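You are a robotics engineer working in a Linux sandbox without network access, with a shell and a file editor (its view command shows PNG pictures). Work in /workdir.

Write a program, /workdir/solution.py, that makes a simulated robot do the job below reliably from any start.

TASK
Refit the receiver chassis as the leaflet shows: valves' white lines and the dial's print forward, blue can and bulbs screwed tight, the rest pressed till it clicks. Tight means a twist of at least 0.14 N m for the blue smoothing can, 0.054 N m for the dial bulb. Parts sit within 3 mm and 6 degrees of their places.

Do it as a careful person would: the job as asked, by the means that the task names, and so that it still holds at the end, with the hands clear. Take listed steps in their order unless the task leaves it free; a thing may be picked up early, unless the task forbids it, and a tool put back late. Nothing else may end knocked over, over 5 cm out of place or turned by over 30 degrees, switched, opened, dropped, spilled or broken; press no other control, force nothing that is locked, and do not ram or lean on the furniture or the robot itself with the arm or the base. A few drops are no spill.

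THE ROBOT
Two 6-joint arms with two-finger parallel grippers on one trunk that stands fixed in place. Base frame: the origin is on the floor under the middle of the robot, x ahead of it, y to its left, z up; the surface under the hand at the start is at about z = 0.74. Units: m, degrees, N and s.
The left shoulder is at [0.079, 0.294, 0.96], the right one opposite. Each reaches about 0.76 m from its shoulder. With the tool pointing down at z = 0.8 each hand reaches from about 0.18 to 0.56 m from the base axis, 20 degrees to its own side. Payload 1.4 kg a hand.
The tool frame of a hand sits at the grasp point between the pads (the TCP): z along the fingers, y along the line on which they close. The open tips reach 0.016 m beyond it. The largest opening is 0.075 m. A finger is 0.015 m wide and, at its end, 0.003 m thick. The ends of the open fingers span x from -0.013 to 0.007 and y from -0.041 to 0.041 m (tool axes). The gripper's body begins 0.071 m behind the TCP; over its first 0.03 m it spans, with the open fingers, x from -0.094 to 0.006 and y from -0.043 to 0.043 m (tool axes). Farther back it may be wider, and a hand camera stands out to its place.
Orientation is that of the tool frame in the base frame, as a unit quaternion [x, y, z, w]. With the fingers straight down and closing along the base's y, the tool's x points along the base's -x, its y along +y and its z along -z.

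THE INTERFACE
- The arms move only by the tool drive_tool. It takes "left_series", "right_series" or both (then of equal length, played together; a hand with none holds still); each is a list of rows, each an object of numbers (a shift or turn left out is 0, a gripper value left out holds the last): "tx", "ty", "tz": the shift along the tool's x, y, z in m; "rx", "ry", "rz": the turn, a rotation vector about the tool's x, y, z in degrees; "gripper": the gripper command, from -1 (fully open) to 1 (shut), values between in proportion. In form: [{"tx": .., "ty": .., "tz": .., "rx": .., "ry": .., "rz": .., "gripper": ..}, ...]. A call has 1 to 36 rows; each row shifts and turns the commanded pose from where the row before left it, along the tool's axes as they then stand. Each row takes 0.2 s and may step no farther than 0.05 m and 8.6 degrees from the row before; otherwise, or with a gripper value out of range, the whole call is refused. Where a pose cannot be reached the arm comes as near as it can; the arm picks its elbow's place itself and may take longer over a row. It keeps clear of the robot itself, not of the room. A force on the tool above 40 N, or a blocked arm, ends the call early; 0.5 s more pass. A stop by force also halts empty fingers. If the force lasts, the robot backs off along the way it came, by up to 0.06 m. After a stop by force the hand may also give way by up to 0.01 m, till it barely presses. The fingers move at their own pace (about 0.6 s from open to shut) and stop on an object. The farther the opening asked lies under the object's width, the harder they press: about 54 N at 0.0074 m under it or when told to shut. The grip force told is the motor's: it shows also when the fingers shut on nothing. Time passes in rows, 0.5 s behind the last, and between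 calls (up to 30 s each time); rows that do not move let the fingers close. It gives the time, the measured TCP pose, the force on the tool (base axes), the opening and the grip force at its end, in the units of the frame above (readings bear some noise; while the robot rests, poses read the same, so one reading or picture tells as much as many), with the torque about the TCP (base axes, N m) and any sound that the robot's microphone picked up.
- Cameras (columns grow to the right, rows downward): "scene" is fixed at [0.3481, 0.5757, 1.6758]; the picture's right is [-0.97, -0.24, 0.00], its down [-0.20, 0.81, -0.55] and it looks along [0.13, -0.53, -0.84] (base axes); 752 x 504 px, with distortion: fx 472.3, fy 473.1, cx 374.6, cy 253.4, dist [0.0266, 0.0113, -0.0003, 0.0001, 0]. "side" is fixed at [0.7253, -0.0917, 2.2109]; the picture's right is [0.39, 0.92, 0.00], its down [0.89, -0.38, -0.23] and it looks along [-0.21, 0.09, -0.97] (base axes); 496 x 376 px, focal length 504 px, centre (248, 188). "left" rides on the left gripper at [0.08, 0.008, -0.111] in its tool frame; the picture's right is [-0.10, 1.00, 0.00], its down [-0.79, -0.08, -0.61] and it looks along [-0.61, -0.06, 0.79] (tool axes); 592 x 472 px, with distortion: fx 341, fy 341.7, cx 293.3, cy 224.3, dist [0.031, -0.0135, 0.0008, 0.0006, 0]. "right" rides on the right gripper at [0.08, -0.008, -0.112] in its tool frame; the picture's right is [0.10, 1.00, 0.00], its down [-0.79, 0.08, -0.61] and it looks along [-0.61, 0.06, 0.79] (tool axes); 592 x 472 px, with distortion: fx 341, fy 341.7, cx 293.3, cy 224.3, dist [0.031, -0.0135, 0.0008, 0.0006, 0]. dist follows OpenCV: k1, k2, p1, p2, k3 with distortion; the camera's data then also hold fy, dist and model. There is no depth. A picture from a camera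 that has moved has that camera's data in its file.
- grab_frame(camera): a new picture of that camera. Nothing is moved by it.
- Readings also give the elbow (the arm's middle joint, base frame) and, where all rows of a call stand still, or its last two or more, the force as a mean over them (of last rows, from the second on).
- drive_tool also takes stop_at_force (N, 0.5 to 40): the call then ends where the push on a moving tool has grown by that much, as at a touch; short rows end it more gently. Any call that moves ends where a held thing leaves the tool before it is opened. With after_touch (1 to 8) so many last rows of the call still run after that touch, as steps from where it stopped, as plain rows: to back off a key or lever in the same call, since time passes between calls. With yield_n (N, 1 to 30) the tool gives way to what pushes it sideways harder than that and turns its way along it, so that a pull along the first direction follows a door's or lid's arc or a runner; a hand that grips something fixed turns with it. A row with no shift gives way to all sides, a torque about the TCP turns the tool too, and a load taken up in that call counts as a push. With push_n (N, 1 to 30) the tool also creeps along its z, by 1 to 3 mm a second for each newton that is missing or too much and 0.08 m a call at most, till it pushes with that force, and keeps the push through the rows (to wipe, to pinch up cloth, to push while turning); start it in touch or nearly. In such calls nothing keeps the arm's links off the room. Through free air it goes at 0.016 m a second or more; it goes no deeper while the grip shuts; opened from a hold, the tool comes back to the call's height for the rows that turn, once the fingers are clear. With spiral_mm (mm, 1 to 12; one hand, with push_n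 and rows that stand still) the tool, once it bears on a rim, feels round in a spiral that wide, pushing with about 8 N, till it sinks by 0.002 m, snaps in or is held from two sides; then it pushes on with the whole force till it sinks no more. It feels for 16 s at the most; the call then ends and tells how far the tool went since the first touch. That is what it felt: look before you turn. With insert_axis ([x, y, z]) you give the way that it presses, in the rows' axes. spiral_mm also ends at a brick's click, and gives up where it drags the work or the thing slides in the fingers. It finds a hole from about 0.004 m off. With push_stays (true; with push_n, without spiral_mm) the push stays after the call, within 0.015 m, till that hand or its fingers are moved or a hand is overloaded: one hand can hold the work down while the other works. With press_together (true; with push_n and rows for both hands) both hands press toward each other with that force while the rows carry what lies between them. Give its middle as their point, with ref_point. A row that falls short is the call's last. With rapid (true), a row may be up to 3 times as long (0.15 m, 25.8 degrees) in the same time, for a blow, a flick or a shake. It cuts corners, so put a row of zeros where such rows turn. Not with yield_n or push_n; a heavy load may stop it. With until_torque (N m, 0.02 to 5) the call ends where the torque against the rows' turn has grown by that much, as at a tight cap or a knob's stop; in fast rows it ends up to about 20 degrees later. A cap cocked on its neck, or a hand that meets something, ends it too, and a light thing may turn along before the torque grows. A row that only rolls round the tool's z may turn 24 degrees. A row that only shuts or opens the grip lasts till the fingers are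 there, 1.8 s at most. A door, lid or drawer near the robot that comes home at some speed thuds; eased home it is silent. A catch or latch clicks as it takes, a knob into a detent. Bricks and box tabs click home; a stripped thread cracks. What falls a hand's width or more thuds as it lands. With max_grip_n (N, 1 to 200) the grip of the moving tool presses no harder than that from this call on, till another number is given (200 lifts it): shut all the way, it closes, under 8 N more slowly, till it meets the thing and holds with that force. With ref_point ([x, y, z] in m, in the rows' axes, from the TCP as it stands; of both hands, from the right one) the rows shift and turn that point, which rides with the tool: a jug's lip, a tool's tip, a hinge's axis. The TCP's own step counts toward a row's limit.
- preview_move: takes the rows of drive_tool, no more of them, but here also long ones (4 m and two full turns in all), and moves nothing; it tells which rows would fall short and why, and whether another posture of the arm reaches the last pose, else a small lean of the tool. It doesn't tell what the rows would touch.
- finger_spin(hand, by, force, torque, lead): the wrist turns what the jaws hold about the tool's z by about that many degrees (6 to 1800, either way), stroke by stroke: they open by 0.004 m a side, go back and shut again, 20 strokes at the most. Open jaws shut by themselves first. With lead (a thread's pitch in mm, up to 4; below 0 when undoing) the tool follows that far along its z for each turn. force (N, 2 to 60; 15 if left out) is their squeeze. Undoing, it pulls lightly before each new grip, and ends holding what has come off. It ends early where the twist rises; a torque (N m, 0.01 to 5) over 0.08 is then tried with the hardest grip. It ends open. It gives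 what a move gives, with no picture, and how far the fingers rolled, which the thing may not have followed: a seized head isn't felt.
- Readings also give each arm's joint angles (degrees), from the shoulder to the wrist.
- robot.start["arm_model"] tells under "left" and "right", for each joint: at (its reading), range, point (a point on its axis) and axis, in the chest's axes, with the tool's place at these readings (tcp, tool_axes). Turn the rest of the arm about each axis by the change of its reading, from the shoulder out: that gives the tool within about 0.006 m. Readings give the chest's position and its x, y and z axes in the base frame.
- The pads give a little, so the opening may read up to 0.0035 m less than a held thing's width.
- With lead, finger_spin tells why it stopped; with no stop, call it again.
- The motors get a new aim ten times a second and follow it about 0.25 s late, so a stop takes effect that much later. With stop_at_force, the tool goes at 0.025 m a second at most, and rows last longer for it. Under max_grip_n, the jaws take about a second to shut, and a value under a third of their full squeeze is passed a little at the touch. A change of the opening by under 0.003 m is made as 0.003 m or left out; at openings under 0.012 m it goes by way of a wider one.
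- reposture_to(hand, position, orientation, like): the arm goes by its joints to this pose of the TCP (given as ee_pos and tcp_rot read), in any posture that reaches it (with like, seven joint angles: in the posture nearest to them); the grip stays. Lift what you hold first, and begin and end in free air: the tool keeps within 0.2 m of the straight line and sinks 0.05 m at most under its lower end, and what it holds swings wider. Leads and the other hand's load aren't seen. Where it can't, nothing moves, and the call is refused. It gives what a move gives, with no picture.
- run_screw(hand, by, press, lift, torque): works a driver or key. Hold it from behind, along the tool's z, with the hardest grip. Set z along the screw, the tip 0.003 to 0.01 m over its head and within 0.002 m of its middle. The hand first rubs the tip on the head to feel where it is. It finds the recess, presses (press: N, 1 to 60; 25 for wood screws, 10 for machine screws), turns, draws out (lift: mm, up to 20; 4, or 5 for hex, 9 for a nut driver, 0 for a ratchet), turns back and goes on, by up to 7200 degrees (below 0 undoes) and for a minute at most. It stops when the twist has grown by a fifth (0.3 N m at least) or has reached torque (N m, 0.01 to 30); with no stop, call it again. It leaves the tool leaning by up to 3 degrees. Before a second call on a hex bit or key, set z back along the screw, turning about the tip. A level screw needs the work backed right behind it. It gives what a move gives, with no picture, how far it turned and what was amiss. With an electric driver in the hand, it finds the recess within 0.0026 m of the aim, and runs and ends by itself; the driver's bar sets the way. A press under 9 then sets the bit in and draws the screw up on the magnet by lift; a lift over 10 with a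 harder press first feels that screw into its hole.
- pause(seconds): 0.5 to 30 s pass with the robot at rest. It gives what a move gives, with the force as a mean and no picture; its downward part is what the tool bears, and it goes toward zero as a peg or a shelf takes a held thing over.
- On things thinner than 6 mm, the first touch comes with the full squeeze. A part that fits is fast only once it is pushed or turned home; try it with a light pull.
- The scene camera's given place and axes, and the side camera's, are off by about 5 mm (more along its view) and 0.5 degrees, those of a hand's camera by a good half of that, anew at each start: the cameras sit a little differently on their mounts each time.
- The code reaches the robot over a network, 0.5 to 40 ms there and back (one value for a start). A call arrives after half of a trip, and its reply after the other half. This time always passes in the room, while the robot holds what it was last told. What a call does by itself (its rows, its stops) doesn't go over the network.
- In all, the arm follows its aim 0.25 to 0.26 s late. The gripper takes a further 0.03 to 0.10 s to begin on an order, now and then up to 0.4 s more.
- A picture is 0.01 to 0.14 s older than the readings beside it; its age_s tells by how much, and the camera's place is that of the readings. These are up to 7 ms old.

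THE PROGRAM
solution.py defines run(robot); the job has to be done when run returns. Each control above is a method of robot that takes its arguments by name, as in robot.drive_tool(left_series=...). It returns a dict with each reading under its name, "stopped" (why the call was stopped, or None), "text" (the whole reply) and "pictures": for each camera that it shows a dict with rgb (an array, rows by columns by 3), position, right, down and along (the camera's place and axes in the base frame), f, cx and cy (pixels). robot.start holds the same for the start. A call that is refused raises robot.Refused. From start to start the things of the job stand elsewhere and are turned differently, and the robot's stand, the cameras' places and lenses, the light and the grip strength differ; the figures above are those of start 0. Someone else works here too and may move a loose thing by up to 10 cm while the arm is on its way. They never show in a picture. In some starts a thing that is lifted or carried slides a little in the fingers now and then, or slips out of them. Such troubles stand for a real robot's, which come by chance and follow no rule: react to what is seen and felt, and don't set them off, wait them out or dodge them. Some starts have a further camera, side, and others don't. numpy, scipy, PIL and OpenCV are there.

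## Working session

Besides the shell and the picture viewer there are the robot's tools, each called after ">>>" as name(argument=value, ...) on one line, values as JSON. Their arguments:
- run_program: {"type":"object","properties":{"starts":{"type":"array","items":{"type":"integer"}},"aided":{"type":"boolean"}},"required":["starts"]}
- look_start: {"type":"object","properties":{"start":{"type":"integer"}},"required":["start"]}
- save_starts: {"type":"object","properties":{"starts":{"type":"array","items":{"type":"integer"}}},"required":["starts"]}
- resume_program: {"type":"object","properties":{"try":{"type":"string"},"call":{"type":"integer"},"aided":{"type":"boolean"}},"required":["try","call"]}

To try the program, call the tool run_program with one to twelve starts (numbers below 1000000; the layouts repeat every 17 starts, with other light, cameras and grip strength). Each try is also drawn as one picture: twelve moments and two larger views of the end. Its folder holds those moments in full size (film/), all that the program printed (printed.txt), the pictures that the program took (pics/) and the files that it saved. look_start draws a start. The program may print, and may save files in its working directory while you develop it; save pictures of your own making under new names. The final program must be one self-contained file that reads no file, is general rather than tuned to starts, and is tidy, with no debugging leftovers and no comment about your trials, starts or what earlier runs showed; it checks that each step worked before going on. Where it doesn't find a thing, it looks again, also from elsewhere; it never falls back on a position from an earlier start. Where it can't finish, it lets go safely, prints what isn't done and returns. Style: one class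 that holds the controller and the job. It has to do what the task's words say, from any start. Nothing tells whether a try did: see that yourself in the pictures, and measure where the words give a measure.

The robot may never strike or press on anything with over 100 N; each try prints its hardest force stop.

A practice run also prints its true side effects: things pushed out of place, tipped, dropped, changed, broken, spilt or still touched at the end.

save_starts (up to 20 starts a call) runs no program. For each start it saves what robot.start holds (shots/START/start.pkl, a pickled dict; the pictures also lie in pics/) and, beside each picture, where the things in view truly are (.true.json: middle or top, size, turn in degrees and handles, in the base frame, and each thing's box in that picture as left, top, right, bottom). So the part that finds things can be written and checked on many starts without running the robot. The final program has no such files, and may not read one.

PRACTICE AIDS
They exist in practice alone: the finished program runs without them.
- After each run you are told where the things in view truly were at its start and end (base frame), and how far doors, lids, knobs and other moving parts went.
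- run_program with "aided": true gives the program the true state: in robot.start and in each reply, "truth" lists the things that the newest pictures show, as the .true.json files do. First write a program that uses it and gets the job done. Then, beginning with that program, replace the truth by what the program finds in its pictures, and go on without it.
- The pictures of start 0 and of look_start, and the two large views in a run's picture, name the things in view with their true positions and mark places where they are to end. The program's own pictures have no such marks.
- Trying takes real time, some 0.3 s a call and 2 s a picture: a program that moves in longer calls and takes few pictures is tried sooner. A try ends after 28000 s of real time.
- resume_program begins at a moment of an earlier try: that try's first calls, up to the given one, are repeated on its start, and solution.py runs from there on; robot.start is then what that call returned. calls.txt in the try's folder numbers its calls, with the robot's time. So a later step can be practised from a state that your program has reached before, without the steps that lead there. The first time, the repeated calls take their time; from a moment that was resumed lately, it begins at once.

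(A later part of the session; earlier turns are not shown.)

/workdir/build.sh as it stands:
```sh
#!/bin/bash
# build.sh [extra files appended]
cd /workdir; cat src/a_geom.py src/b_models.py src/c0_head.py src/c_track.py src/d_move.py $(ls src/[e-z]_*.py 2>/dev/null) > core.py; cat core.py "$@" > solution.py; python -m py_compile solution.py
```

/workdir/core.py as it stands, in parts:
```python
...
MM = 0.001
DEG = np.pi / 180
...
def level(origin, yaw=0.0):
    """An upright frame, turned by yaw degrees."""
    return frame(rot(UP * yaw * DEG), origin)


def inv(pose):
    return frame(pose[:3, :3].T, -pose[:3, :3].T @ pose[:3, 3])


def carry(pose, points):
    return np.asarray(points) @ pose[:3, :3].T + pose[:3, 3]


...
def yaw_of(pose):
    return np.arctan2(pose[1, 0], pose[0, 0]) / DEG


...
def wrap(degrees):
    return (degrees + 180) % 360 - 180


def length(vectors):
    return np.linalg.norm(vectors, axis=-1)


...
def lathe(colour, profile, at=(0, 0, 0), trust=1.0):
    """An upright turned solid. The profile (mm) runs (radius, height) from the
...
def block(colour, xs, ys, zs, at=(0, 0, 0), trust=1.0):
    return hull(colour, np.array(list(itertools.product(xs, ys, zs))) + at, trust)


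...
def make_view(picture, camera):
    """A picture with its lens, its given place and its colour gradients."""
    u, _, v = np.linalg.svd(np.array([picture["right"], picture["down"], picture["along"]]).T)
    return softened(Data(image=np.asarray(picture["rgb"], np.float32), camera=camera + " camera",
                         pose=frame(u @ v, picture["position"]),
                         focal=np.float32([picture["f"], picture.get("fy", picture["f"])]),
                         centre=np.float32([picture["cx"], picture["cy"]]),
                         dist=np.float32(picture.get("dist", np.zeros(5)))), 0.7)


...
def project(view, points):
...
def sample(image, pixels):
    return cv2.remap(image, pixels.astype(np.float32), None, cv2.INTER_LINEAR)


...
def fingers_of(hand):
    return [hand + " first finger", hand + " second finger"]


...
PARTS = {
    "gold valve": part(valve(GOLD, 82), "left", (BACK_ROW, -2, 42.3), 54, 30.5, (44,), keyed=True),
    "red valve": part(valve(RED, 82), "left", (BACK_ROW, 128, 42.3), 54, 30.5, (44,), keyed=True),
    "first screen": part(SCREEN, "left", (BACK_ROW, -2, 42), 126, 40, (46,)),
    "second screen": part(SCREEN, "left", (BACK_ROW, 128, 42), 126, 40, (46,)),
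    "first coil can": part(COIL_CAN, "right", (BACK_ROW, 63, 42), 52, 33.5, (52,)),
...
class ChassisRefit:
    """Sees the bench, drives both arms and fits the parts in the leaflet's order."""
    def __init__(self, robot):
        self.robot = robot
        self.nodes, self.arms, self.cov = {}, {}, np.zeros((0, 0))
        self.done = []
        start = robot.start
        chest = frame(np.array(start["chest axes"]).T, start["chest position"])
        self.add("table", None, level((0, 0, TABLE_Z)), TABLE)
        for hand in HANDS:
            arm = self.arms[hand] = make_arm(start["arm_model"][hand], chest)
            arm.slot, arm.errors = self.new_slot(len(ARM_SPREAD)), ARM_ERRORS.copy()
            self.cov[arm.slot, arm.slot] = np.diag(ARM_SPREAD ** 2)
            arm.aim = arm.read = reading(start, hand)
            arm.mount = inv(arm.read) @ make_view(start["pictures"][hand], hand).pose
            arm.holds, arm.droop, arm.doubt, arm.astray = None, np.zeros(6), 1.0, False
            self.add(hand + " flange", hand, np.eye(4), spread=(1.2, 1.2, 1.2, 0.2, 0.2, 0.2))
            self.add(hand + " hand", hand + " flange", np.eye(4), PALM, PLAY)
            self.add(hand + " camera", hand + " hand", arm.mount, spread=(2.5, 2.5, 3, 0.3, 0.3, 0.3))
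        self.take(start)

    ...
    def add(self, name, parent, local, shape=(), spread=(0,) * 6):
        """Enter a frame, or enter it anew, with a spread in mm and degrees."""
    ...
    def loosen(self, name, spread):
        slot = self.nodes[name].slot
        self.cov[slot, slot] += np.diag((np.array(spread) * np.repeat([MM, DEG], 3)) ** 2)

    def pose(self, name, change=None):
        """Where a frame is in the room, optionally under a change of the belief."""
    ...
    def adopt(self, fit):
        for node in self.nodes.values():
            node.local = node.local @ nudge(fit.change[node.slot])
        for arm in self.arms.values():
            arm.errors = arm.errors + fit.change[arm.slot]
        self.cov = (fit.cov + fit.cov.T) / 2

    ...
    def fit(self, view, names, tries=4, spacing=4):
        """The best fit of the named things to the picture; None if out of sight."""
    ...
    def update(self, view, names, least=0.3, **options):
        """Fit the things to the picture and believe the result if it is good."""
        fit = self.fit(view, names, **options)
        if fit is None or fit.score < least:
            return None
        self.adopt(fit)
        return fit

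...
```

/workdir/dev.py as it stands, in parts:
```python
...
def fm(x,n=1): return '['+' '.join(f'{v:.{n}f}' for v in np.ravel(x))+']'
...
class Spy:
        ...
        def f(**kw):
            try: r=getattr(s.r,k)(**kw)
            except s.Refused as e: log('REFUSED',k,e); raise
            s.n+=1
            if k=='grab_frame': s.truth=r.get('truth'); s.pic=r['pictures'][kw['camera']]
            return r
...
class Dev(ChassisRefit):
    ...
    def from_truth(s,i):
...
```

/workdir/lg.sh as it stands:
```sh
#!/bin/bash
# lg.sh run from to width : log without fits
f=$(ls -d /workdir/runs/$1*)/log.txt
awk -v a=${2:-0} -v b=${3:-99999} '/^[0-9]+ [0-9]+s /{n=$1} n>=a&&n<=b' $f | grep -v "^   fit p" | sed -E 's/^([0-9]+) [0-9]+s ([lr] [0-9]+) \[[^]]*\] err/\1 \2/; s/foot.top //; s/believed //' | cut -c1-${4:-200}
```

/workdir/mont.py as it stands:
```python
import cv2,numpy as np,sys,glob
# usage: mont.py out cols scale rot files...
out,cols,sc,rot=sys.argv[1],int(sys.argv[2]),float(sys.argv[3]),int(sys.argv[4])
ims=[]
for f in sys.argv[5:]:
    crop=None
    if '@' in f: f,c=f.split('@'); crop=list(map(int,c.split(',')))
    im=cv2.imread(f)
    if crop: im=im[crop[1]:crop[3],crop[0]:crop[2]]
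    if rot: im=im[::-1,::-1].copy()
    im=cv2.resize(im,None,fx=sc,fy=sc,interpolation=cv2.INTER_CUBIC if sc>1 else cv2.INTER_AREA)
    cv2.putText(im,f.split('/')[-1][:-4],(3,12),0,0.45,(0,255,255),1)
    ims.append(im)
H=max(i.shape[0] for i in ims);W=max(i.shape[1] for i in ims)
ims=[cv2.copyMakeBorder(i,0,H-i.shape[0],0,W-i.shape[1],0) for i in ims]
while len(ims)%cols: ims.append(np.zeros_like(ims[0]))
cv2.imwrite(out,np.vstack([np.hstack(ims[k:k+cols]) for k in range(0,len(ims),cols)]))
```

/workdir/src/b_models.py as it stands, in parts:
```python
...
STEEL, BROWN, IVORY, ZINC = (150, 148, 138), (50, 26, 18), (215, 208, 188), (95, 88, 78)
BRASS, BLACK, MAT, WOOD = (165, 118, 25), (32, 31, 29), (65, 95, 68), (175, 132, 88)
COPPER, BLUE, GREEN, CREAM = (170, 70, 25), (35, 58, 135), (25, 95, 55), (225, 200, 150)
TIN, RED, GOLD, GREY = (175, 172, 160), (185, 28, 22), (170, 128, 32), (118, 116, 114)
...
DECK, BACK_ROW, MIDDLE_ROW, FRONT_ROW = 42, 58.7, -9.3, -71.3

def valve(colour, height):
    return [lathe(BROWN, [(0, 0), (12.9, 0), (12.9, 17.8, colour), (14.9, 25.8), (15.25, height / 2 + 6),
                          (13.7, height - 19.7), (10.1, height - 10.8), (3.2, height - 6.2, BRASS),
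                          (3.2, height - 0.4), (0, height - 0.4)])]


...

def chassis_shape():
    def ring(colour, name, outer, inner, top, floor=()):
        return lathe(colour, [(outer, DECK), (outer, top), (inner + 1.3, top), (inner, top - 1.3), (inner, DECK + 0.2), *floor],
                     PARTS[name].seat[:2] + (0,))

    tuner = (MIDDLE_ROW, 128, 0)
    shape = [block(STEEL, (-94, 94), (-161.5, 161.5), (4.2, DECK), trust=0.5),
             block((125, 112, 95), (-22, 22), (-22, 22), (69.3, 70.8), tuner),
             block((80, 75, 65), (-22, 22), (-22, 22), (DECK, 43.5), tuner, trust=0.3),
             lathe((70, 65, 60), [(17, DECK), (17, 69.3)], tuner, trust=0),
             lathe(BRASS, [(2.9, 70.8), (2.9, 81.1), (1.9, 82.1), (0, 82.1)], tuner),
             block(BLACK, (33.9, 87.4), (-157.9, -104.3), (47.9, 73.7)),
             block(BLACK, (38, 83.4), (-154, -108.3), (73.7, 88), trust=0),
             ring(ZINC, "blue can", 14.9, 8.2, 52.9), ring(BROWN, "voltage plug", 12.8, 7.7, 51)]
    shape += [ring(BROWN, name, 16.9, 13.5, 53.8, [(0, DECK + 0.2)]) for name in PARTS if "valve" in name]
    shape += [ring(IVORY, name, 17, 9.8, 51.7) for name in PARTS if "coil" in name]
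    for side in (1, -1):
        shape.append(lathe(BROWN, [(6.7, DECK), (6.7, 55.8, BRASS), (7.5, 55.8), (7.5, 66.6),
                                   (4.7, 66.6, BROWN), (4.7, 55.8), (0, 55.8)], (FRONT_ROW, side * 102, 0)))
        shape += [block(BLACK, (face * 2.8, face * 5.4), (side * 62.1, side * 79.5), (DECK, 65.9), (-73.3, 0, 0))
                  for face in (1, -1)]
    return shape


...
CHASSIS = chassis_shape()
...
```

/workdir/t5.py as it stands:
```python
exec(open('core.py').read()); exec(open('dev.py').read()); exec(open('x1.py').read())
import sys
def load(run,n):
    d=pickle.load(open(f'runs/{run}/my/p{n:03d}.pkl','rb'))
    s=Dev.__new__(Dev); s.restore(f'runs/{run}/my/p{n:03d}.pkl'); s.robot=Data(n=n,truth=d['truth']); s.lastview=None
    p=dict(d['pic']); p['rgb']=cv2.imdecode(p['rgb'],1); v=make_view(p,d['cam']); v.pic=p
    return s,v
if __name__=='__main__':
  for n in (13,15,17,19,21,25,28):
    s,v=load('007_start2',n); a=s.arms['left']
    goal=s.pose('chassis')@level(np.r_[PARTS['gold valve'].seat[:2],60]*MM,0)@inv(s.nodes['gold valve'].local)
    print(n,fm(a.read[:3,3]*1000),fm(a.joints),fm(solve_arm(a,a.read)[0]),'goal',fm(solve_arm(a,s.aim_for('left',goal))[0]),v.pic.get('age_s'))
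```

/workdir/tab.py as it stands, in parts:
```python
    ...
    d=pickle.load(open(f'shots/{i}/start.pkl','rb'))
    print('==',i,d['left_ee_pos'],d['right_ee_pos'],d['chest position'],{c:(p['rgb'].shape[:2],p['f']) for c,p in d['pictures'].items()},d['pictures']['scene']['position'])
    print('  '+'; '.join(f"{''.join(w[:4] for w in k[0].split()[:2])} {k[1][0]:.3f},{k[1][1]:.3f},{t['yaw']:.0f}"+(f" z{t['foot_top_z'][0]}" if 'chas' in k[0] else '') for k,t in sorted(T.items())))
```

```bash
cd /workdir && ./lg.sh 014 210 9999 190 | cut -c1-190; python mont.py v/m1.png 3 1 1 runs/002_start2/pics/0{09,11,14,16,18,20}_left.png
```

```text
211 r 28 [-2.4 2.9 -0.3 -0.5 0.3 -0.2] F [-1 -1 -1] [-0.01 0.00 0.01] gap 3.5 54.9  
      off [13.8 0.6 29.5] h 79.5 tilt 1.5 fit 0.74 0.4
=== hover (call 212)
213 r 8 [-2.4 3.8 1.0 -0.2 0.1 -0.4] F [-1 -2 -0] [0.03 0.00 -0.01] gap 3.5 55.2  
      off [0.3 -0.7 20.8] h 70.8 tilt 0.2 fit 0.72 0.4
215 r 7 [-2.9 2.6 -2.0 -0.5 0.3 -0.3] F [-2 -1 -2] [0.01 0.00 -0.02] gap 3.5 55.2  
      off [-0.9 -2.6 17.1] h 67.1 tilt 0.5 fit 0.72 0.4
217 r 7 [-2.6 3.4 0.1 -0.5 0.1 -0.3] F [-0 -1 0] [0.06 -0.01 0.01] gap 3.5 55.6  
      off [-0.1 -0.7 20.6] h 70.6 tilt 0.2 fit 0.73 0.4
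219 r 15 [0.9 5.3 0.3 0.1 -0.9 0.1] F [-1 -1 -1] [0.02 -0.03 0.04] gap 3.5 54.3  
      off [-0.5 -2.2 2.0] h 52.0 tilt 0.8 fit 0.71 0.4
ENTER True
   true dial glass [464 -7 821] [0.793, 0.849] yaw 2.0 tilt 0 | [463.8 -7.7 820.0] yaw 3.0 tilt 0.8 
=== lowered (call 220)
221 r 11 [-1.5 2.2 -4.7 -0.7 -0.0 0.1] F [-6 -5 -1] [0.01 -0.06 0.06] gap 3.5 55.2  
222 r 15 [-1.8 3.5 -4.7 -0.5 -0.3 -0.1] F [6 5 -1] [-0.03 0.02 0.13] gap 3.5 54.5  
223 r 18 [-1.8 2.7 -3.2 -0.4 -0.1 0.0] F [-5 -3 -3] [0.00 -0.02 0.02] gap 3.5 55.0  
224 r 22 [-2.2 3.6 -2.5 -0.4 -0.1 0.2] F [7 6 -0] [0.01 0.04 0.03] gap 3.5 55.2  
225 r 25 [-1.1 2.5 -4.0 -0.3 -0.2 -0.1] F [8 5 -1] [-0.03 -0.02 -0.03] gap 3.5 55.4  
CLICK False
      off [-0.1 -2.1 -6.9] h 43.1 tilt 2.0 fit 0.7 0.44
227 r 1 [-3.5 2.7 -3.4 -0.5 0.0 -0.2] F [-1 -0 -0] [-0.01 -0.01 0.03] gap 18.5 0.0  
228 r 9 [-2.7 2.4 -0.9 -0.3 -0.3 -0.3] F [-1 -1 -0] [0.01 0.00 -0.01] gap 18.5 0.1  
SEAT dial glass [0.0 -2.1 -6.9 -2.0 -0.2 0.3]
   true dial glass [463 -7 810] [0.782, 0.838] yaw 2.0 tilt 0 | [464.1 -6.9 811.1] yaw 2.9 tilt 2.0 
```

View /workdir/v/m1.png

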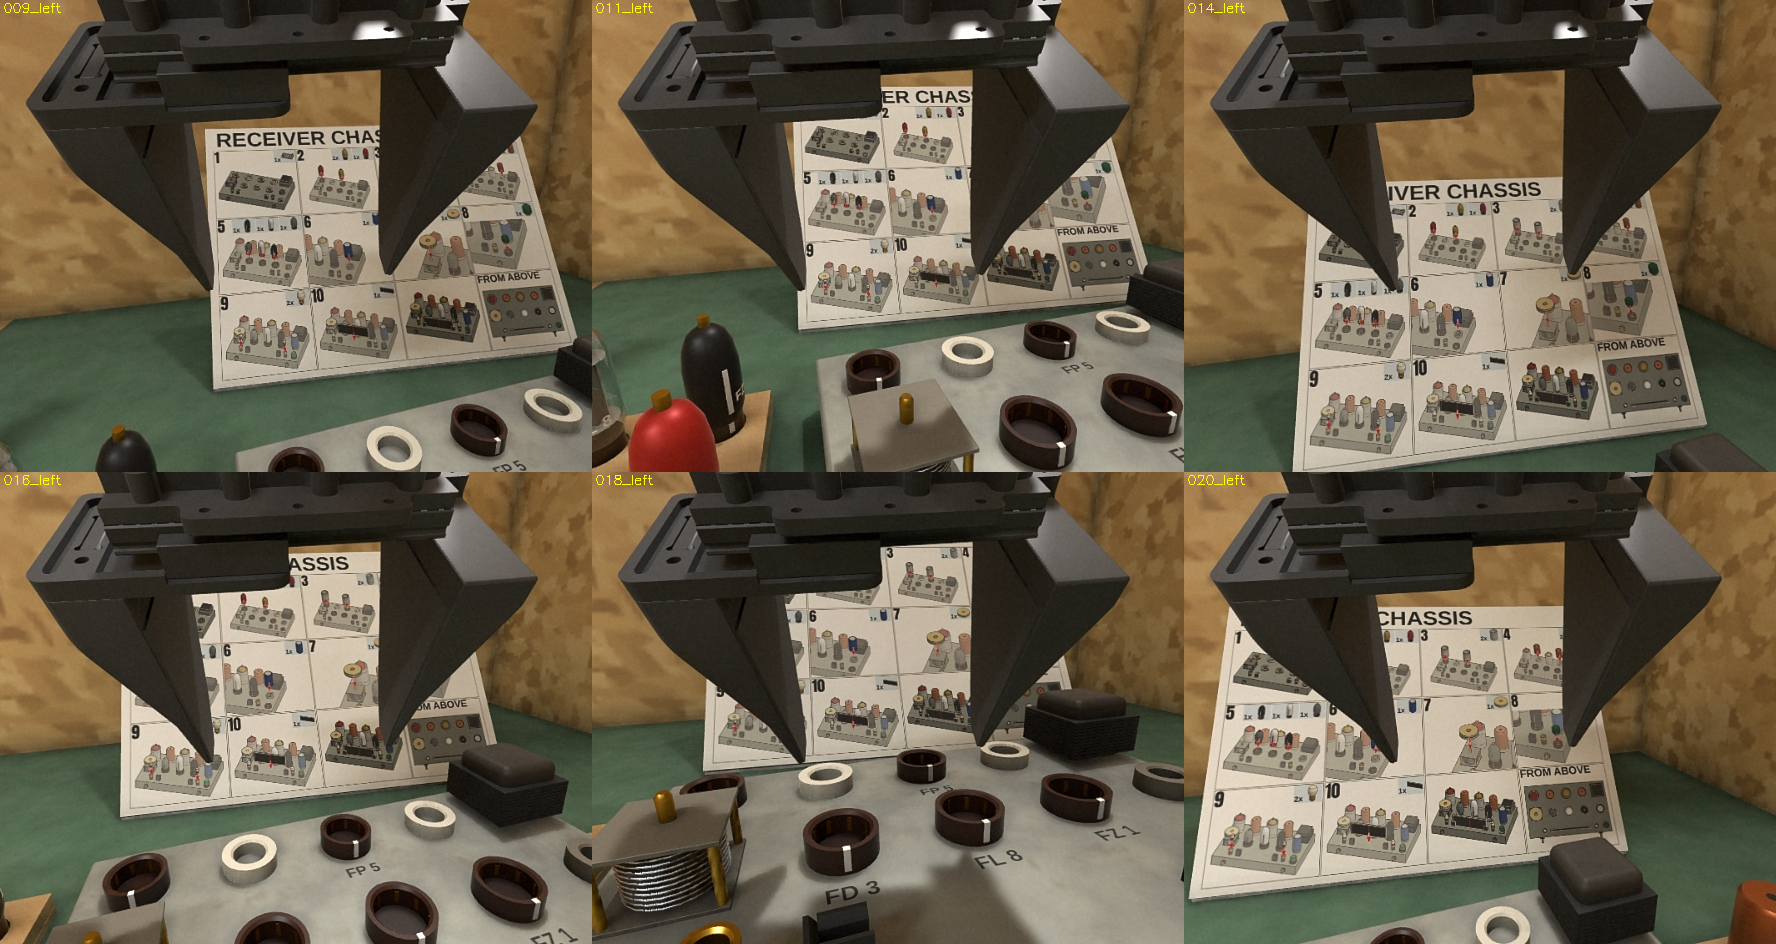

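```bash
cd /workdir && cat > t9.py <<'E'
from t5 import *
ims=[]
for n in (20,48,205,230,252):
    s,v=load('011_start2',n); nm=s.arms['left'].holds; os.chdir('/tmp')
    s.update(v,fingers_of('left')); s.loosen(nm,(1,1,1,1,1,0)); s.update(v,[nm]); os.chdir('/workdir')
    X=inv(s.pose(v.camera))@s.pose(nm); sol=PARTS['gold valve' if 'glass' in nm else nm].shape[0]
    z=np.arange(70,0,-.125); a=(180+np.arange(-30,30,.25))*DEG
    r=np.where(z>17.8,15.4,13.1)
    P=np.stack([r[:,None]*np.cos(a),r[:,None]*np.sin(a),z[:,None]+0*a],-1)*MM
    im=sample(np.float32(v.pic['rgb']),project(v,carry(X,P)))[:,:,::-1].astype(np.uint8).copy()
    for k in range(0,70,5): cv2.line(im,(0,int((70-k)*8)),(15,int((70-k)*8)),(0,255,255)); cv2.putText(im,str(k),(16,int((70-k)*8)+4),0,.4,(0,255,255))
    for k in range(-30,30,5): cv2.line(im,((k+30)*4,0),((k+30)*4,30 if k==0 else 10),(0,255,255))
    ims.append(im)
cv2.imwrite('v/m2.png',np.hstack(ims))
E
python t9.py; python zo.py 4 2.2 100 0 011:80 011:142 014:18 014:58 014:122 014:144 014:210 015:223:dial_g
```

```text
(no output)
```

View /workdir/v/m2.png

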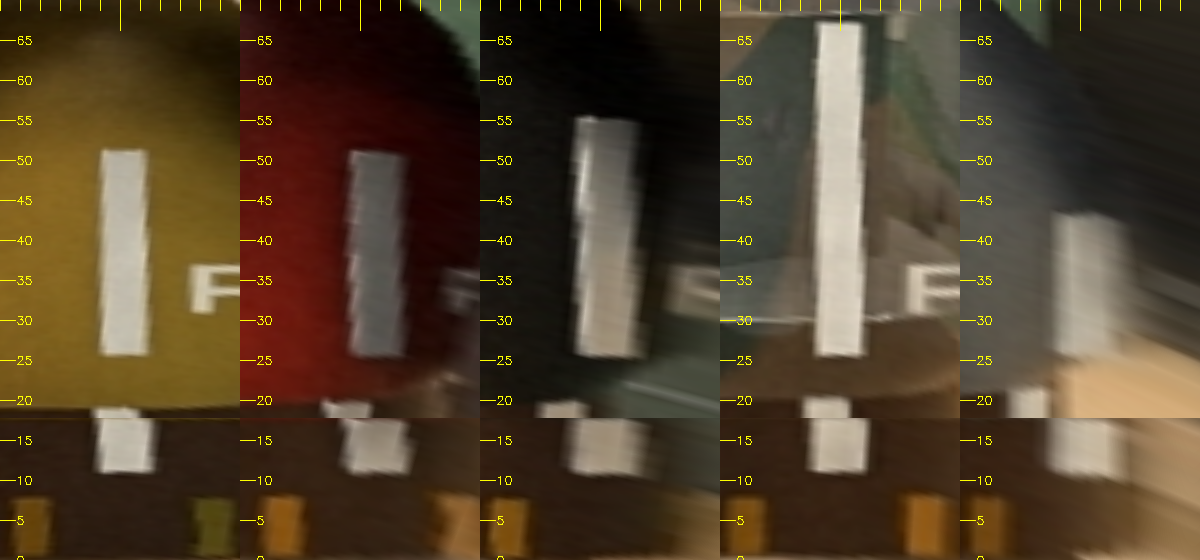

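View /workdir/v/m1.png

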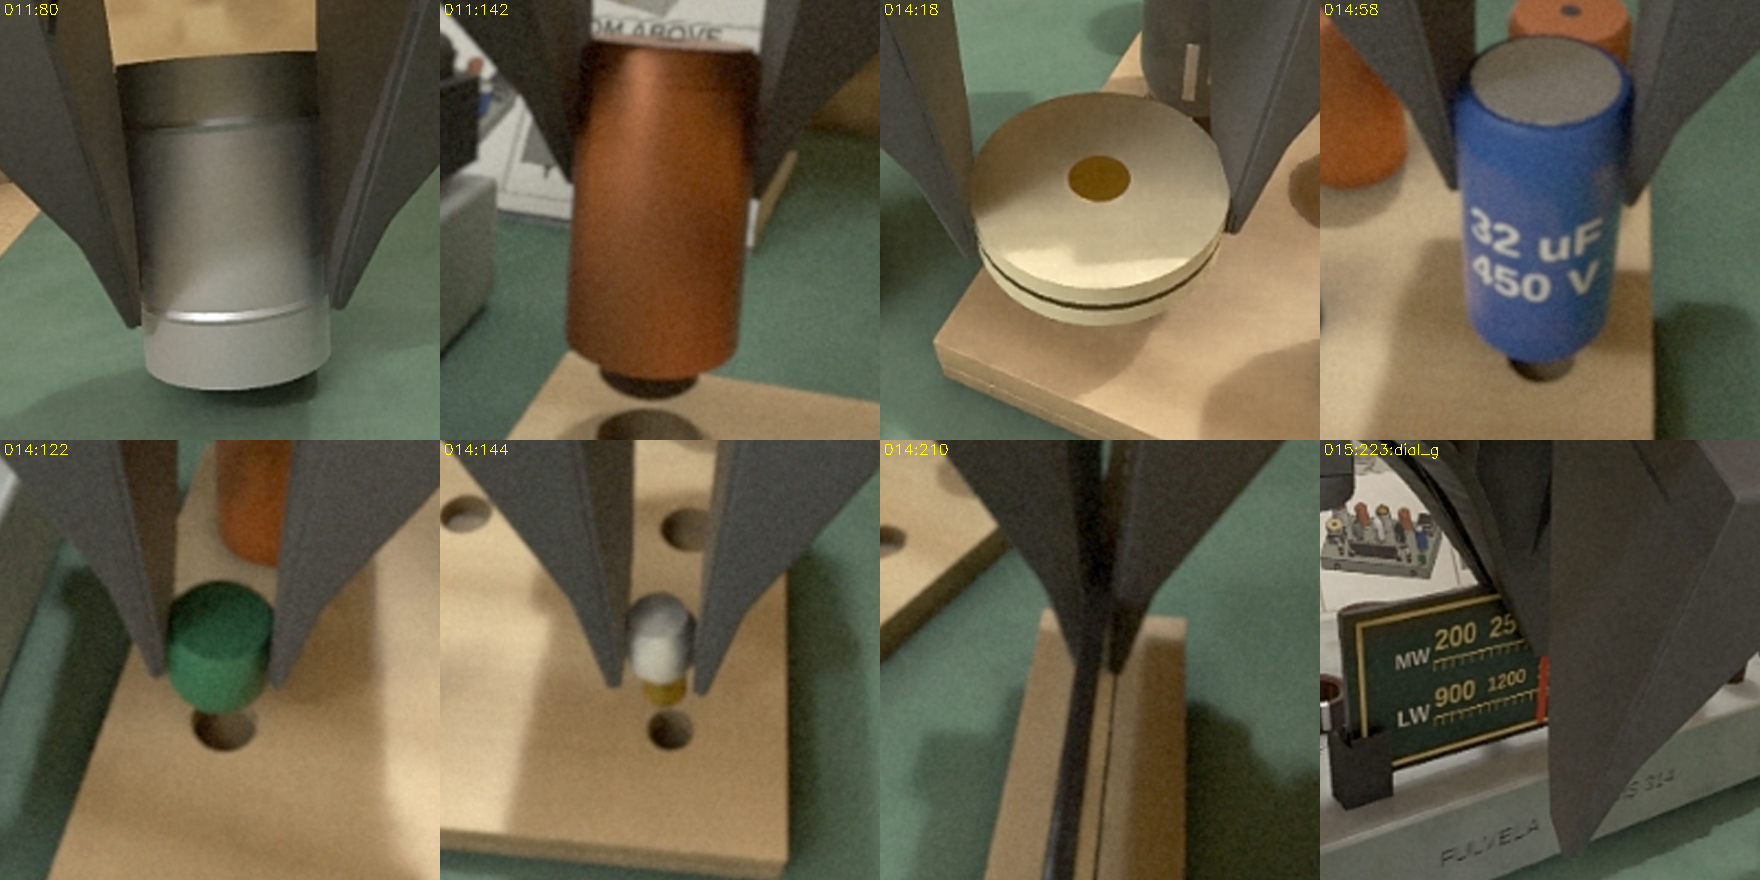

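```bash
cd /workdir && python - <<'E'
import re
p='src/b_models.py'; s=open(p).read()
a=s.index('def valve('); b=s.index('def chassis_shape')
s=s[:a]+'''def white_line(top):
    return [block(IVORY, (-15.5, -15.3), (-1.55, 1.55), (25.8, top)), block(IVORY, (-13.2, -13), (-1.55, 1.55), (11, 17.8))]


def valve(colour, height):
    return [lathe(BROWN, [(0, 0), (12.9, 0), (12.9, 17.8, colour), (14.9, 25.8), (15.25, height / 2 + 6),
                          (13.7, height - 19.7), (10.1, height - 10.8), (3.2, height - 6.2, BRASS),
                          (3.2, height - 0.4), (0, height - 0.4)])] + white_line(height - 31)


GLASS_VALVE = [lathe(BROWN, [(0, 0), (12.9, 0), (12.9, 17.8), (0, 17.8)]),
               lathe((110, 105, 92), [(12.9, 17.8), (14.9, 25.8), (15.25, 52), (14.4, 77), (0, 77)], trust=0),
               lathe((75, 68, 60), [(14.4, 77), (12.3, 84), (7, 90), (0, 92)], trust=0.5)] + white_line(67)
SCREEN = [lathe(TIN, [(20.1, 0), (20.1, 62), (17.4, 62, (70, 68, 62)), (17.4, 0)])]
COIL_CAN = [lathe(BROWN, [(0, 0), (9.5, 0), (9.5, 10, COPPER), (16.7, 10), (16.7, 64), (14.7, 66), (3, 66, BLACK), (0, 66)])]
BLUE_CAN = [lathe(ZINC, [(0, 0), (7.8, 0), (7.8, 11, BLUE), (15.8, 11), (15.8, 68.5), (14.3, 70), (13, 70, STEEL), (0, 70)])]
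DRUM = [lathe(BRASS, [(0, 0), (6, 0), (6, 11.7, CREAM), (25, 11.7), (25, 24), (6, 24, BRASS), (0, 24)])]
PLUG = [lathe(GREEN, [(0, 0), (7.3, 0), (7.3, 9), (10.7, 9), (10.7, 24), (9.7, 25), (0, 25)])]
BULB = [lathe(BRASS, [(0, 0), (4.7, 0), (4.7, 14.6, IVORY), (6.7, 19.6), (7.5, 23.1), (7, 26.6), (5.5, 30.1), (0, 31)])]
DIAL = [block((24, 26, 20), (-2, 2), (-74.8, 74.8), (0, 56))]
TRAY = [block(WOOD, (-92, 92), (-60, 60), (0, 15))]
STAND = [block(WOOD, (-19.8, 19.8), (-50, 50), (0, 17.7))]
TABLE = [block(MAT, (250, 950), (-520, 520), (-10, 0), trust=0)]


def part(shape, hand, seat, rim, width, grips, pad=4, over=0, keyed=False, twist=0.0, turns=np.arange(-180, 180, 7.5)):
    return Data(**locals())


# The leaflet's steps, in their order. seat: where the part's foot ends on the chassis; rim: the
# height at which it enters; width and grips: across the jaws, and the heights to hold it at;
# pad: how far beyond the TCP it is held; over: how far it slides down a valve before it enters;
# twist: the torque that counts as tight.
PARTS = {
    "gold valve": part(valve(GOLD, 82), "left", (BACK_ROW, -2, 42.3), 54, 30.5, (44,), keyed=True),
    "red valve": part(valve(RED, 82), "left", (BACK_ROW, 128, 42.3), 54, 30.5, (44,), keyed=True),
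    "first screen": part(SCREEN, "left", (BACK_ROW, -2, 42), 54, 40, (46,), over=72),
    "second screen": part(SCREEN, "left", (BACK_ROW, 128, 42), 54, 40, (46,), over=72),
    "first coil can": part(COIL_CAN, "right", (BACK_ROW, 63, 42.5), 52, 33.5, (52,)),
    "second coil can": part(COIL_CAN, "right", (BACK_ROW, -67.1, 42.5), 52, 33.5, (52,)),
    "black valve": part(valve(BLACK, 86), "left", (MIDDLE_ROW, -66, 42.3), 54, 30.5, (46,), keyed=True),
    "glass valve": part(GLASS_VALVE, "left", (MIDDLE_ROW, -2, 42.3), 54, 30.5, (50,), keyed=True),
    "grey valve": part(valve(GREY, 74), "left", (MIDDLE_ROW, 62, 42.3), 54, 30.5, (40,), keyed=True),
    "blue can": part(BLUE_CAN, "right", (MIDDLE_ROW, -130, 42.7), 53, 31.6, (56,), twist=0.14),
    "tuning drum": part(DRUM, "left", (MIDDLE_ROW, 128, 71), 82, 50, (20,), pad=9),
    "voltage plug": part(PLUG, "right", (FRONT_ROW, -142, 42), 51, 21.4, (20,), pad=12),
    "first bulb": part(BULB, "right", (FRONT_ROW, 102, 56), 66.5, 15, (23,), pad=10, twist=0.054),
    "second bulb": part(BULB, "right", (FRONT_ROW, -102, 56), 66.5, 15, (23,), pad=10, twist=0.054),
    "dial glass": part(DIAL, "right", (-73.3, 0, 42), 66, 4, (44,), keyed=True, turns=(-90, 90)),
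}

# The racks, and the places (mm) of the holes that are cut in them for the parts.
RACKS = {
    "valve tray": (TRAY, {"gold valve": (-64, -33), "red valve": (0, -33), "black valve": (64, -33),
                          "tuning drum": (-64, 33), "grey valve": (0, 33), "glass valve": (64, 33)}),
    "can tray": (TRAY, {"second bulb": (-64, -33), "blue can": (0, -33), "second coil can": (64, -33),
                        "first bulb": (-64, 33), "voltage plug": (0, 33), "first coil can": (64, 33)}),
    "dial stand": (STAND, {"dial glass": (0, 0)}),
}
HOLE_FLOOR = 6


'''+s[b:]
open(p,'w').write(s)
E
./build.sh; cat > t10.py <<'E'
from t5 import *
os.chdir('/tmp')
def seek(s,v,name,shape,places,spread,T):
    group=[name]+[n for n,x in s.nodes.items() if x.parent==name]; res=[]
    for p in places:
        s.add(name,None,p,shape,spread); f=s.fit(v,group,spacing=3)
        if f: res.append((f.score,f.count,s.pose(name,f.change),p,f))
    res.sort(key=lambda r:-r[0]); b=res[0]; s.add(name,None,b[3],shape,spread); s.adopt(b[4])
    Ts=[T.pose(n) for n in T.nodes if n.split()[-1]==name.split()[-1]]; err=lambda X:min((length(X[:2,3]-t[:2,3])*1000,wrap(yaw_of(X)-yaw_of(t))*('screen' not in name)) for t in Ts)
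    bad=[r for r in res if err(r[2])[0]>35 or abs(err(r[2])[1])>8]
    return f"{name[:7]} {b[0]:.2f}/{b[1]:.0f} e{err(b[2])[0]:.0f},{err(b[2])[1]:.0f} bad {bad[0][0] if bad else 0:.2f}/{bad[0][1] if bad else 0:.0f} |"
grid=lambda xs,ys,ws:[level((x,y,.74),w) for x in xs for y in ys for w in ws]
cam=sys.argv[1]
for i in map(int,sys.argv[2:]):
    st=pickle.load(open(f'/workdir/shots/{i}/start.pkl','rb'))
    if cam not in st['pictures']: continue
    T=Dev(Data(start=st,Refused=Exception)); T.from_truth(i); t=time.time()
    s=ChassisRefit(Data(start=st,Refused=Exception)); v=make_view(st['pictures'][cam],cam)
    s.add(v.camera,None,v.pose,spread=(4,4,7,.4,.4,.4)); S=(35,35,0,0,0,4); out=[]
    out.append(seek(s,v,'chassis',CHASSIS,grid((.46,.64),(-.09,.09),(-22,0,22)),S,T))
    for r,ys,ws in (('valve tray',(.2,.38),(-22,0,22)),('can tray',(-.2,-.38),(-22,0,22)),('dial stand',(-.38,),(-110,-88,-66,-44))):
        s.add(r,None,np.eye(4))
        for n,h in RACKS[r][1].items(): s.add(n,r,level(np.r_[h,6]*MM),PARTS[n].shape[:-2] if 'valve' in n else PARTS[n].shape)
        out.append(seek(s,v,r,RACKS[r][0],grid((.44,.62),ys,ws),S,T))
    for n in ('first screen','second screen'):
        out.append(seek(s,v,n,SCREEN,grid((.38,.55,.72),(-.36,-.18,0,.18,.36),(0,)),(35,35,0,0,0,0),T))
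    print(i,*out,f'{time.time()-t:.0f}s',flush=True)
E
export OMP_NUM_THREADS=1 OPENBLAS_NUM_THREADS=1; (python t10.py scene 0 1 2 3 4 > /tmp/o1 2>&1 & python t10.py scene 5 6 7 8 9 > /tmp/o2 2>&1; wait); cat /tmp/o1 /tmp/o2
```

```text
0 chassis 0.59/559 e9,0 bad 0.17/547 | valve t 0.64/370 e6,-0 bad 0.25/207 | can tra 0.63/226 e10,0 bad 0.24/258 | dial st 0.60/11 e213,-43 bad 0.60/11 | first s 0.68/76 e11,-0 bad 0.28/75 | second  0.67/33 e10,-0 bad 0.25/67 | 16s
1 chassis 0.68/612 e5,-0 bad 0.28/645 | valve t 0.66/439 e4,0 bad 0.25/434 | can tra 0.68/194 e8,0 bad 0.30/197 | dial st 0.61/94 e6,-0 bad 0.39/88 | first s 0.68/95 e8,0 bad 0.41/37 | second  0.77/35 e9,0 bad 0.41/37 | 17s
2 chassis 0.71/653 e8,0 bad 0.28/713 | valve t 0.61/425 e10,1 bad 0.26/427 | can tra 0.69/271 e6,1 bad 0.27/211 | dial st 0.46/73 e12,-1 bad 0.34/72 | first s 0.75/90 e9,0 bad 0.32/44 | second  0.76/40 e9,0 bad 0.29/72 | 20s
3 chassis 0.72/585 e7,0 bad 0.19/585 | valve t 0.61/402 e8,-0 bad 0.28/360 | can tra 0.67/257 e12,-0 bad 0.23/240 | dial st 0.51/54 e13,11 bad 0.51/54 | first s 0.76/88 e11,0 bad 0.32/63 | second  0.73/94 e12,0 bad 0.32/63 | 19s
4 chassis 0.69/629 e9,-1 bad 0.18/579 | valve t 0.68/441 e6,-0 bad 0.29/442 | can tra 0.70/217 e11,-1 bad 0.20/230 | dial st 0.64/75 e17,-2 bad 0.47/68 | first s 0.70/97 e10,0 bad 0.36/13 | second  0.67/92 e10,-0 bad 0.38/12 | 17s
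5 chassis 0.72/585 e6,0 bad 0.18/606 | valve t 0.65/363 e4,-0 bad 0.24/367 | can tra 0.72/207 e12,0 bad 0.23/236 | dial st 0.55/85 e15,1 bad 0.39/88 | first s 0.70/85 e8,0 bad 0.42/17 | second  0.69/70 e9,0 bad 0.35/76 | 20s
6 chassis 0.69/707 e3,0 bad 0.24/803 | valve t 0.63/565 e5,0 bad 0.26/548 | can tra 0.70/210 e6,-0 bad 0.28/219 | dial st 0.65/73 e10,-0 bad 0.51/69 | first s 0.75/129 e6,-0 bad 0.30/55 | second  0.74/99 e5,-0 bad 0.30/55 | 20s
7 chassis 0.69/576 e14,-1 bad 0.19/605 | valve t 0.65/412 e5,-0 bad 0.18/391 | can tra 0.71/169 e15,-0 bad 0.14/254 | dial st 0.52/87 e16,-4 bad 0.28/78 | first s 0.69/88 e10,-0 bad 0.43/36 | second  0.69/87 e12,0 bad 0.43/36 | 19s
8 chassis 0.74/640 e4,0 bad 0.19/626 | valve t 0.62/411 e4,0 bad 0.27/407 | can tra 0.69/303 e2,0 bad 0.23/278 | dial st 0.52/102 e3,2 bad 0.42/22 | first s 0.78/90 e2,-0 bad 0.35/41 | second  0.75/92 e2,0 bad 0.38/47 | 22s
9 chassis 0.71/731 e8,-0 bad 0.28/697 | valve t 0.67/423 e10,-1 bad 0.28/186 | can tra 0.67/299 e16,-0 bad 0.20/304 | dial st 0.55/102 e13,0 bad 0.27/95 | first s 0.72/91 e10,-0 bad 0.39/53 | second  0.69/84 e10,-0 bad 0.39/53 | 20s
```

```bash
cd /workdir && cat > t9.py <<'E'
from t5 import *
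ims=[]
for n in (223,239):
    s,v=load('015_start2',n); nm='dial glass'; os.chdir('/tmp')
    s.update(v,['chassis',nm]); os.chdir('/workdir')
    X=inv(s.pose(v.camera))@s.pose(nm)
    z=np.arange(60,-4,-.125); y=np.arange(80,-80,-.125)
    P=np.stack([-2+0*z[:,None]+0*y,0*z[:,None]+y,z[:,None]+0*y],-1)*MM
    im=(255*(sample(np.float32(v.pic['rgb']),project(v,carry(X,P)))[:,:,::-1]/255)**.6).astype(np.uint8).copy()
    for k in range(0,60,5): cv2.line(im,(0,int((60-k)*8)),(15,int((60-k)*8)),(0,255,255)); cv2.putText(im,str(k),(16,int((60-k)*8)+4),0,.4,(0,255,255))
    for k in range(-75,80,5): cv2.line(im,((80-k)*8,0),((80-k)*8,30 if k%25==0 else 10),(0,255,255))
    ims.append(im)
cv2.imwrite('v/m2.png',np.vstack(ims))
E
python t9.py; export OMP_NUM_THREADS=1 OPENBLAS_NUM_THREADS=1; (python t10.py side 0 1 2 3 4 5 6 > /tmp/o1 2>&1 & python t10.py scene 10 11 12 13 14 15 16 > /tmp/o2 2>&1; wait); cat /tmp/o1 /tmp/o2
```

```text
0 chassis 0.77/502 e13,0 bad 0.21/501 | valve t 0.71/267 e7,0 bad 0.32/278 | can tra 0.73/251 e10,1 bad 0.29/244 | dial st 0.68/112 e12,0 bad 0.37/94 | first s 0.58/52 e13,-0 bad 0.37/29 | second  0.58/53 e9,-0 bad 0.36/52 | 13s
1 chassis 0.38/360 e8,-0 bad 0.26/341 | valve t 0.44/162 e7,-0 bad 0.21/218 | can tra 0.58/125 e19,1 bad 0.26/123 | dial st 0.46/35 e16,2 bad 0.38/33 | first s 0.60/26 e488,0 bad 0.60/26 | second  0.59/14 e493,0 bad 0.59/14 | 8s
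2 chassis 0.70/537 e12,-1 bad 0.27/534 | valve t 0.62/286 e12,-0 bad 0.27/284 | can tra 0.67/292 e14,-0 bad 0.27/294 | dial st 0.61/120 e16,-0 bad 0.26/120 | first s 0.62/58 e18,0 bad 0.37/62 | second  0.61/33 e12,0 bad 0.38/33 | 16s
3 chassis 0.71/487 e11,0 bad 0.20/477 | valve t 0.60/252 e7,-1 bad 0.27/259 | can tra 0.66/235 e11,-0 bad 0.31/263 | dial st 0.69/105 e12,1 bad 0.40/101 | first s 0.59/48 e14,0 bad 0.35/50 | second  0.56/44 e17,0 bad 0.34/57 | 14s
4 chassis 0.70/454 e8,-0 bad 0.27/461 | valve t 0.60/189 e10,-1 bad 0.34/144 | can tra 0.72/210 e7,0 bad 0.30/206 | dial st 0.66/100 e8,0 bad 0.34/49 | first s 0.59/46 e7,-0 bad 0.52/31 | second  0.71/10 e12,-0 bad 0.45/25 | 11s
5 chassis 0.66/394 e9,0 bad 0.29/486 | valve t 0.65/259 e6,-0 bad 0.28/261 | can tra 0.67/249 e6,-1 bad 0.30/258 | dial st 0.61/97 e7,0 bad 0.34/97 | first s 0.63/52 e6,0 bad 0.34/53 | second  0.62/44 e7,0 bad 0.35/29 | 12s
6 chassis 0.68/448 e7,0 bad 0.30/428 | valve t 0.30/227 e2,0 bad 0.22/240 | can tra 0.66/173 e12,1 bad 0.27/163 | dial st 0.35/38 e21,21 bad 0.35/38 | first s 0.64/65 e7,-0 bad 0.53/31 | second  0.64/60 e7,-0 bad 0.53/31 | 11s
10 chassis 0.69/726 e3,0 bad 0.16/660 | valve t 0.63/475 e7,1 bad 0.15/468 | can tra 0.66/283 e3,0 bad 0.20/285 | dial st 0.62/93 e7,-1 bad 0.29/99 | first s 0.70/110 e4,0 bad 0.30/44 | second  0.66/101 e6,-0 bad 0.30/43 | 21s
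11 chassis 0.73/733 e4,0 bad 0.28/698 | valve t 0.65/430 e2,-0 bad 0.26/212 | can tra 0.67/294 e1,0 bad 0.22/283 | dial st 0.57/111 e1,-2 bad 0.34/36 | first s 0.74/93 e4,-0 bad 0.34/90 | second  0.81/24 e6,-0 bad 0.34/48 | 21s
12 chassis 0.67/607 e12,0 bad 0.18/520 | valve t 0.67/483 e8,0 bad 0.28/497 | can tra 0.65/190 e20,1 bad 0.18/251 | dial st 0.61/86 e23,-1 bad 0.49/75 | first s 0.73/119 e8,-0 bad 0.41/43 | second  0.82/59 e8,-0 bad 0.42/43 | 16s
13 chassis 0.68/629 e11,-0 bad 0.16/641 | valve t 0.66/513 e10,-0 bad 0.26/529 | can tra 0.65/194 e17,-0 bad 0.24/187 | dial st 0.61/122 e16,-2 bad 0.46/123 | first s 0.72/123 e9,0 bad 0.40/44 | second  0.72/118 e7,0 bad 0.40/44 | 17s
14 chassis 0.74/611 e4,1 bad 0.19/540 | valve t 0.66/519 e8,0 bad 0.25/519 | can tra 0.69/239 e8,1 bad 0.18/258 | dial st 0.66/104 e4,1 bad 0.50/70 | first s 0.79/125 e5,-0 bad 0.46/40 | second  0.77/98 e5,-0 bad 0.45/40 | 17s
15 chassis 0.65/584 e4,0 bad 0.24/674 | valve t 0.66/495 e8,1 bad 0.27/480 | can tra 0.65/194 e15,1 bad 0.28/201 | dial st 0.55/77 e25,1 bad 0.29/121 | first s 0.69/118 e12,-0 bad 0.38/43 | second  0.64/89 e12,-0 bad 0.36/42 | 16s
16 chassis 0.71/596 e11,-0 bad 0.19/609 | valve t 0.66/380 e11,-0 bad 0.21/182 | can tra 0.71/262 e15,-1 bad 0.22/270 | dial st 0.49/92 e13,-2 bad 0.39/81 | first s 0.71/85 e12,-0 bad 0.51/13 | second  0.67/77 e12,0 bad 0.51/13 | 17s
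```

View /workdir/v/m2.png

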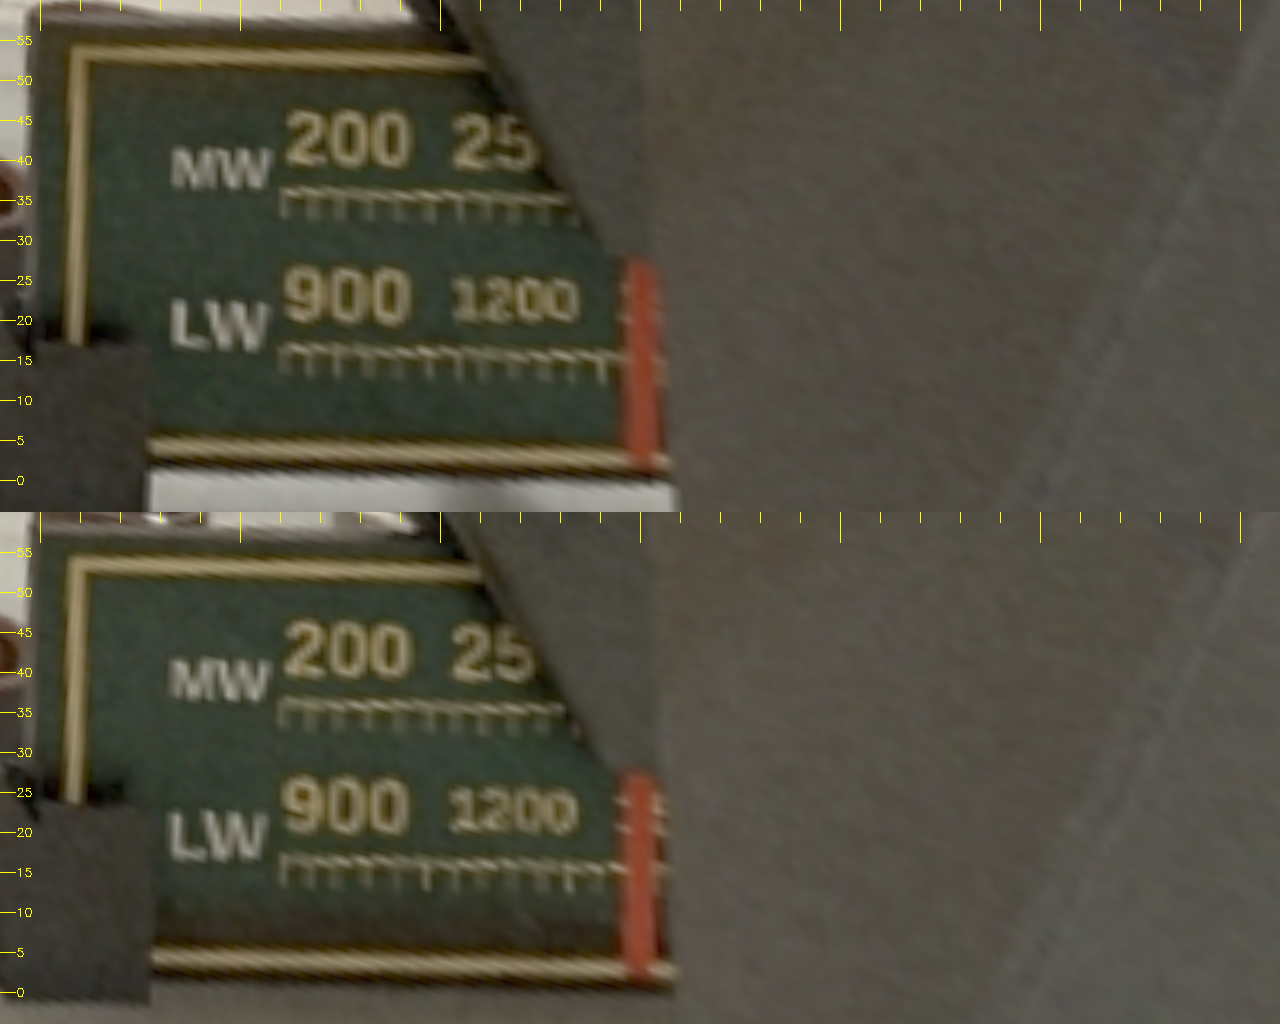

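```bash
cd /workdir && cat > t9.py <<'E'
from t5 import *
ims=[]
for i in (0,1,3,5,6,8,10,12):
    st=pickle.load(open(f'/workdir/shots/{i}/start.pkl','rb')); v=make_view(st['pictures']['scene'],'scene')
    x=np.arange(1.1,.1,-.002); y=np.arange(.65,-.65,-.002)
    P=np.stack([x[:,None]+0*y,0*x[:,None]+y,.74+0*x[:,None]+0*y],-1)
    im=sample(v.image,project(v,carry(inv(v.pose),P)))[:,:,::-1].astype(np.uint8).copy()
    for k in np.arange(.2,1.1,.1): cv2.line(im,(0,int((1.1-k)*500)),(650,int((1.1-k)*500)),(0,160,160)); cv2.putText(im,f'{k:.1f}',(2,int((1.1-k)*500)),0,.4,(0,255,255))
    for k in (-.55,-.5,-.2,0,.2,.5): cv2.line(im,(int((.65-k)*500),0),(int((.65-k)*500),500),(0,160,160)); cv2.putText(im,f'{k}',(int((.65-k)*500)-20,12),0,.4,(0,255,255))
    ims.append(im)
cv2.imwrite('v/m2.png',np.vstack([np.hstack(ims[k:k+3]) for k in (0,3)]))
for i in range(17):
    st=pickle.load(open(f'/workdir/shots/{i}/start.pkl','rb')); print(i,fm(st['left_ee_pos'],2),fm(st['right_ee_pos'],2),fm(st['chest position'],3),fm(st['pictures']['scene']['position'],2),'side' in st['pictures'])
E
python t9.py
```

```text
0 [0.34 0.20 0.98] [0.32 -0.10 0.98] [0.000 -0.000 0.960] [0.35 0.58 1.68] True
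1 [0.25 0.47 0.98] [0.31 -0.12 0.98] [-0.000 -0.000 0.960] [0.83 0.97 1.71] True
2 [0.25 0.48 0.98] [0.26 -0.07 0.98] [0.000 -0.000 0.960] [0.26 0.62 1.65] True
3 [0.25 0.48 0.98] [0.31 -0.12 0.98] [0.000 -0.000 0.960] [0.27 0.65 1.63] True
4 [0.34 0.20 0.98] [0.32 -0.11 0.98] [0.000 0.000 0.960] [0.57 0.93 1.74] True
5 [0.25 0.48 0.97] [0.32 -0.10 0.98] [0.000 0.000 0.960] [0.63 0.62 1.67] True
6 [0.25 0.48 0.97] [0.32 -0.10 0.98] [-0.000 0.000 0.960] [0.78 0.76 1.41] True
7 [0.26 0.47 0.98] [0.32 -0.11 0.98] [-0.000 -0.000 0.960] [0.46 1.02 1.81] True
8 [0.25 0.48 1.00] [0.26 -0.09 1.02] [0.000 -0.000 0.960] [0.27 0.55 1.71] True
9 [0.34 0.20 0.98] [0.26 -0.07 0.98] [-0.000 0.000 0.960] [0.78 0.43 1.69] True
10 [0.25 0.48 0.97] [0.26 -0.08 1.02] [0.000 -0.000 0.960] [0.84 0.64 1.57] True
11 [0.31 0.13 0.98] [0.32 -0.11 0.98] [0.000 -0.000 0.960] [0.82 0.51 1.64] True
12 [0.25 0.48 0.97] [0.26 -0.07 1.00] [0.000 0.000 0.960] [0.37 0.83 1.43] True
13 [0.25 0.47 1.00] [0.26 -0.07 0.98] [-0.000 -0.000 0.960] [0.63 0.83 1.41] True
14 [0.26 0.47 1.01] [0.32 -0.10 0.98] [0.000 -0.000 0.960] [0.41 0.85 1.41] True
15 [0.25 0.48 0.98] [0.26 -0.07 0.98] [-0.000 0.000 0.960] [0.46 0.86 1.43] True
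16 [0.25 0.48 0.98] [0.32 -0.11 0.98] [0.000 0.000 0.960] [0.65 0.62 1.68] True
```

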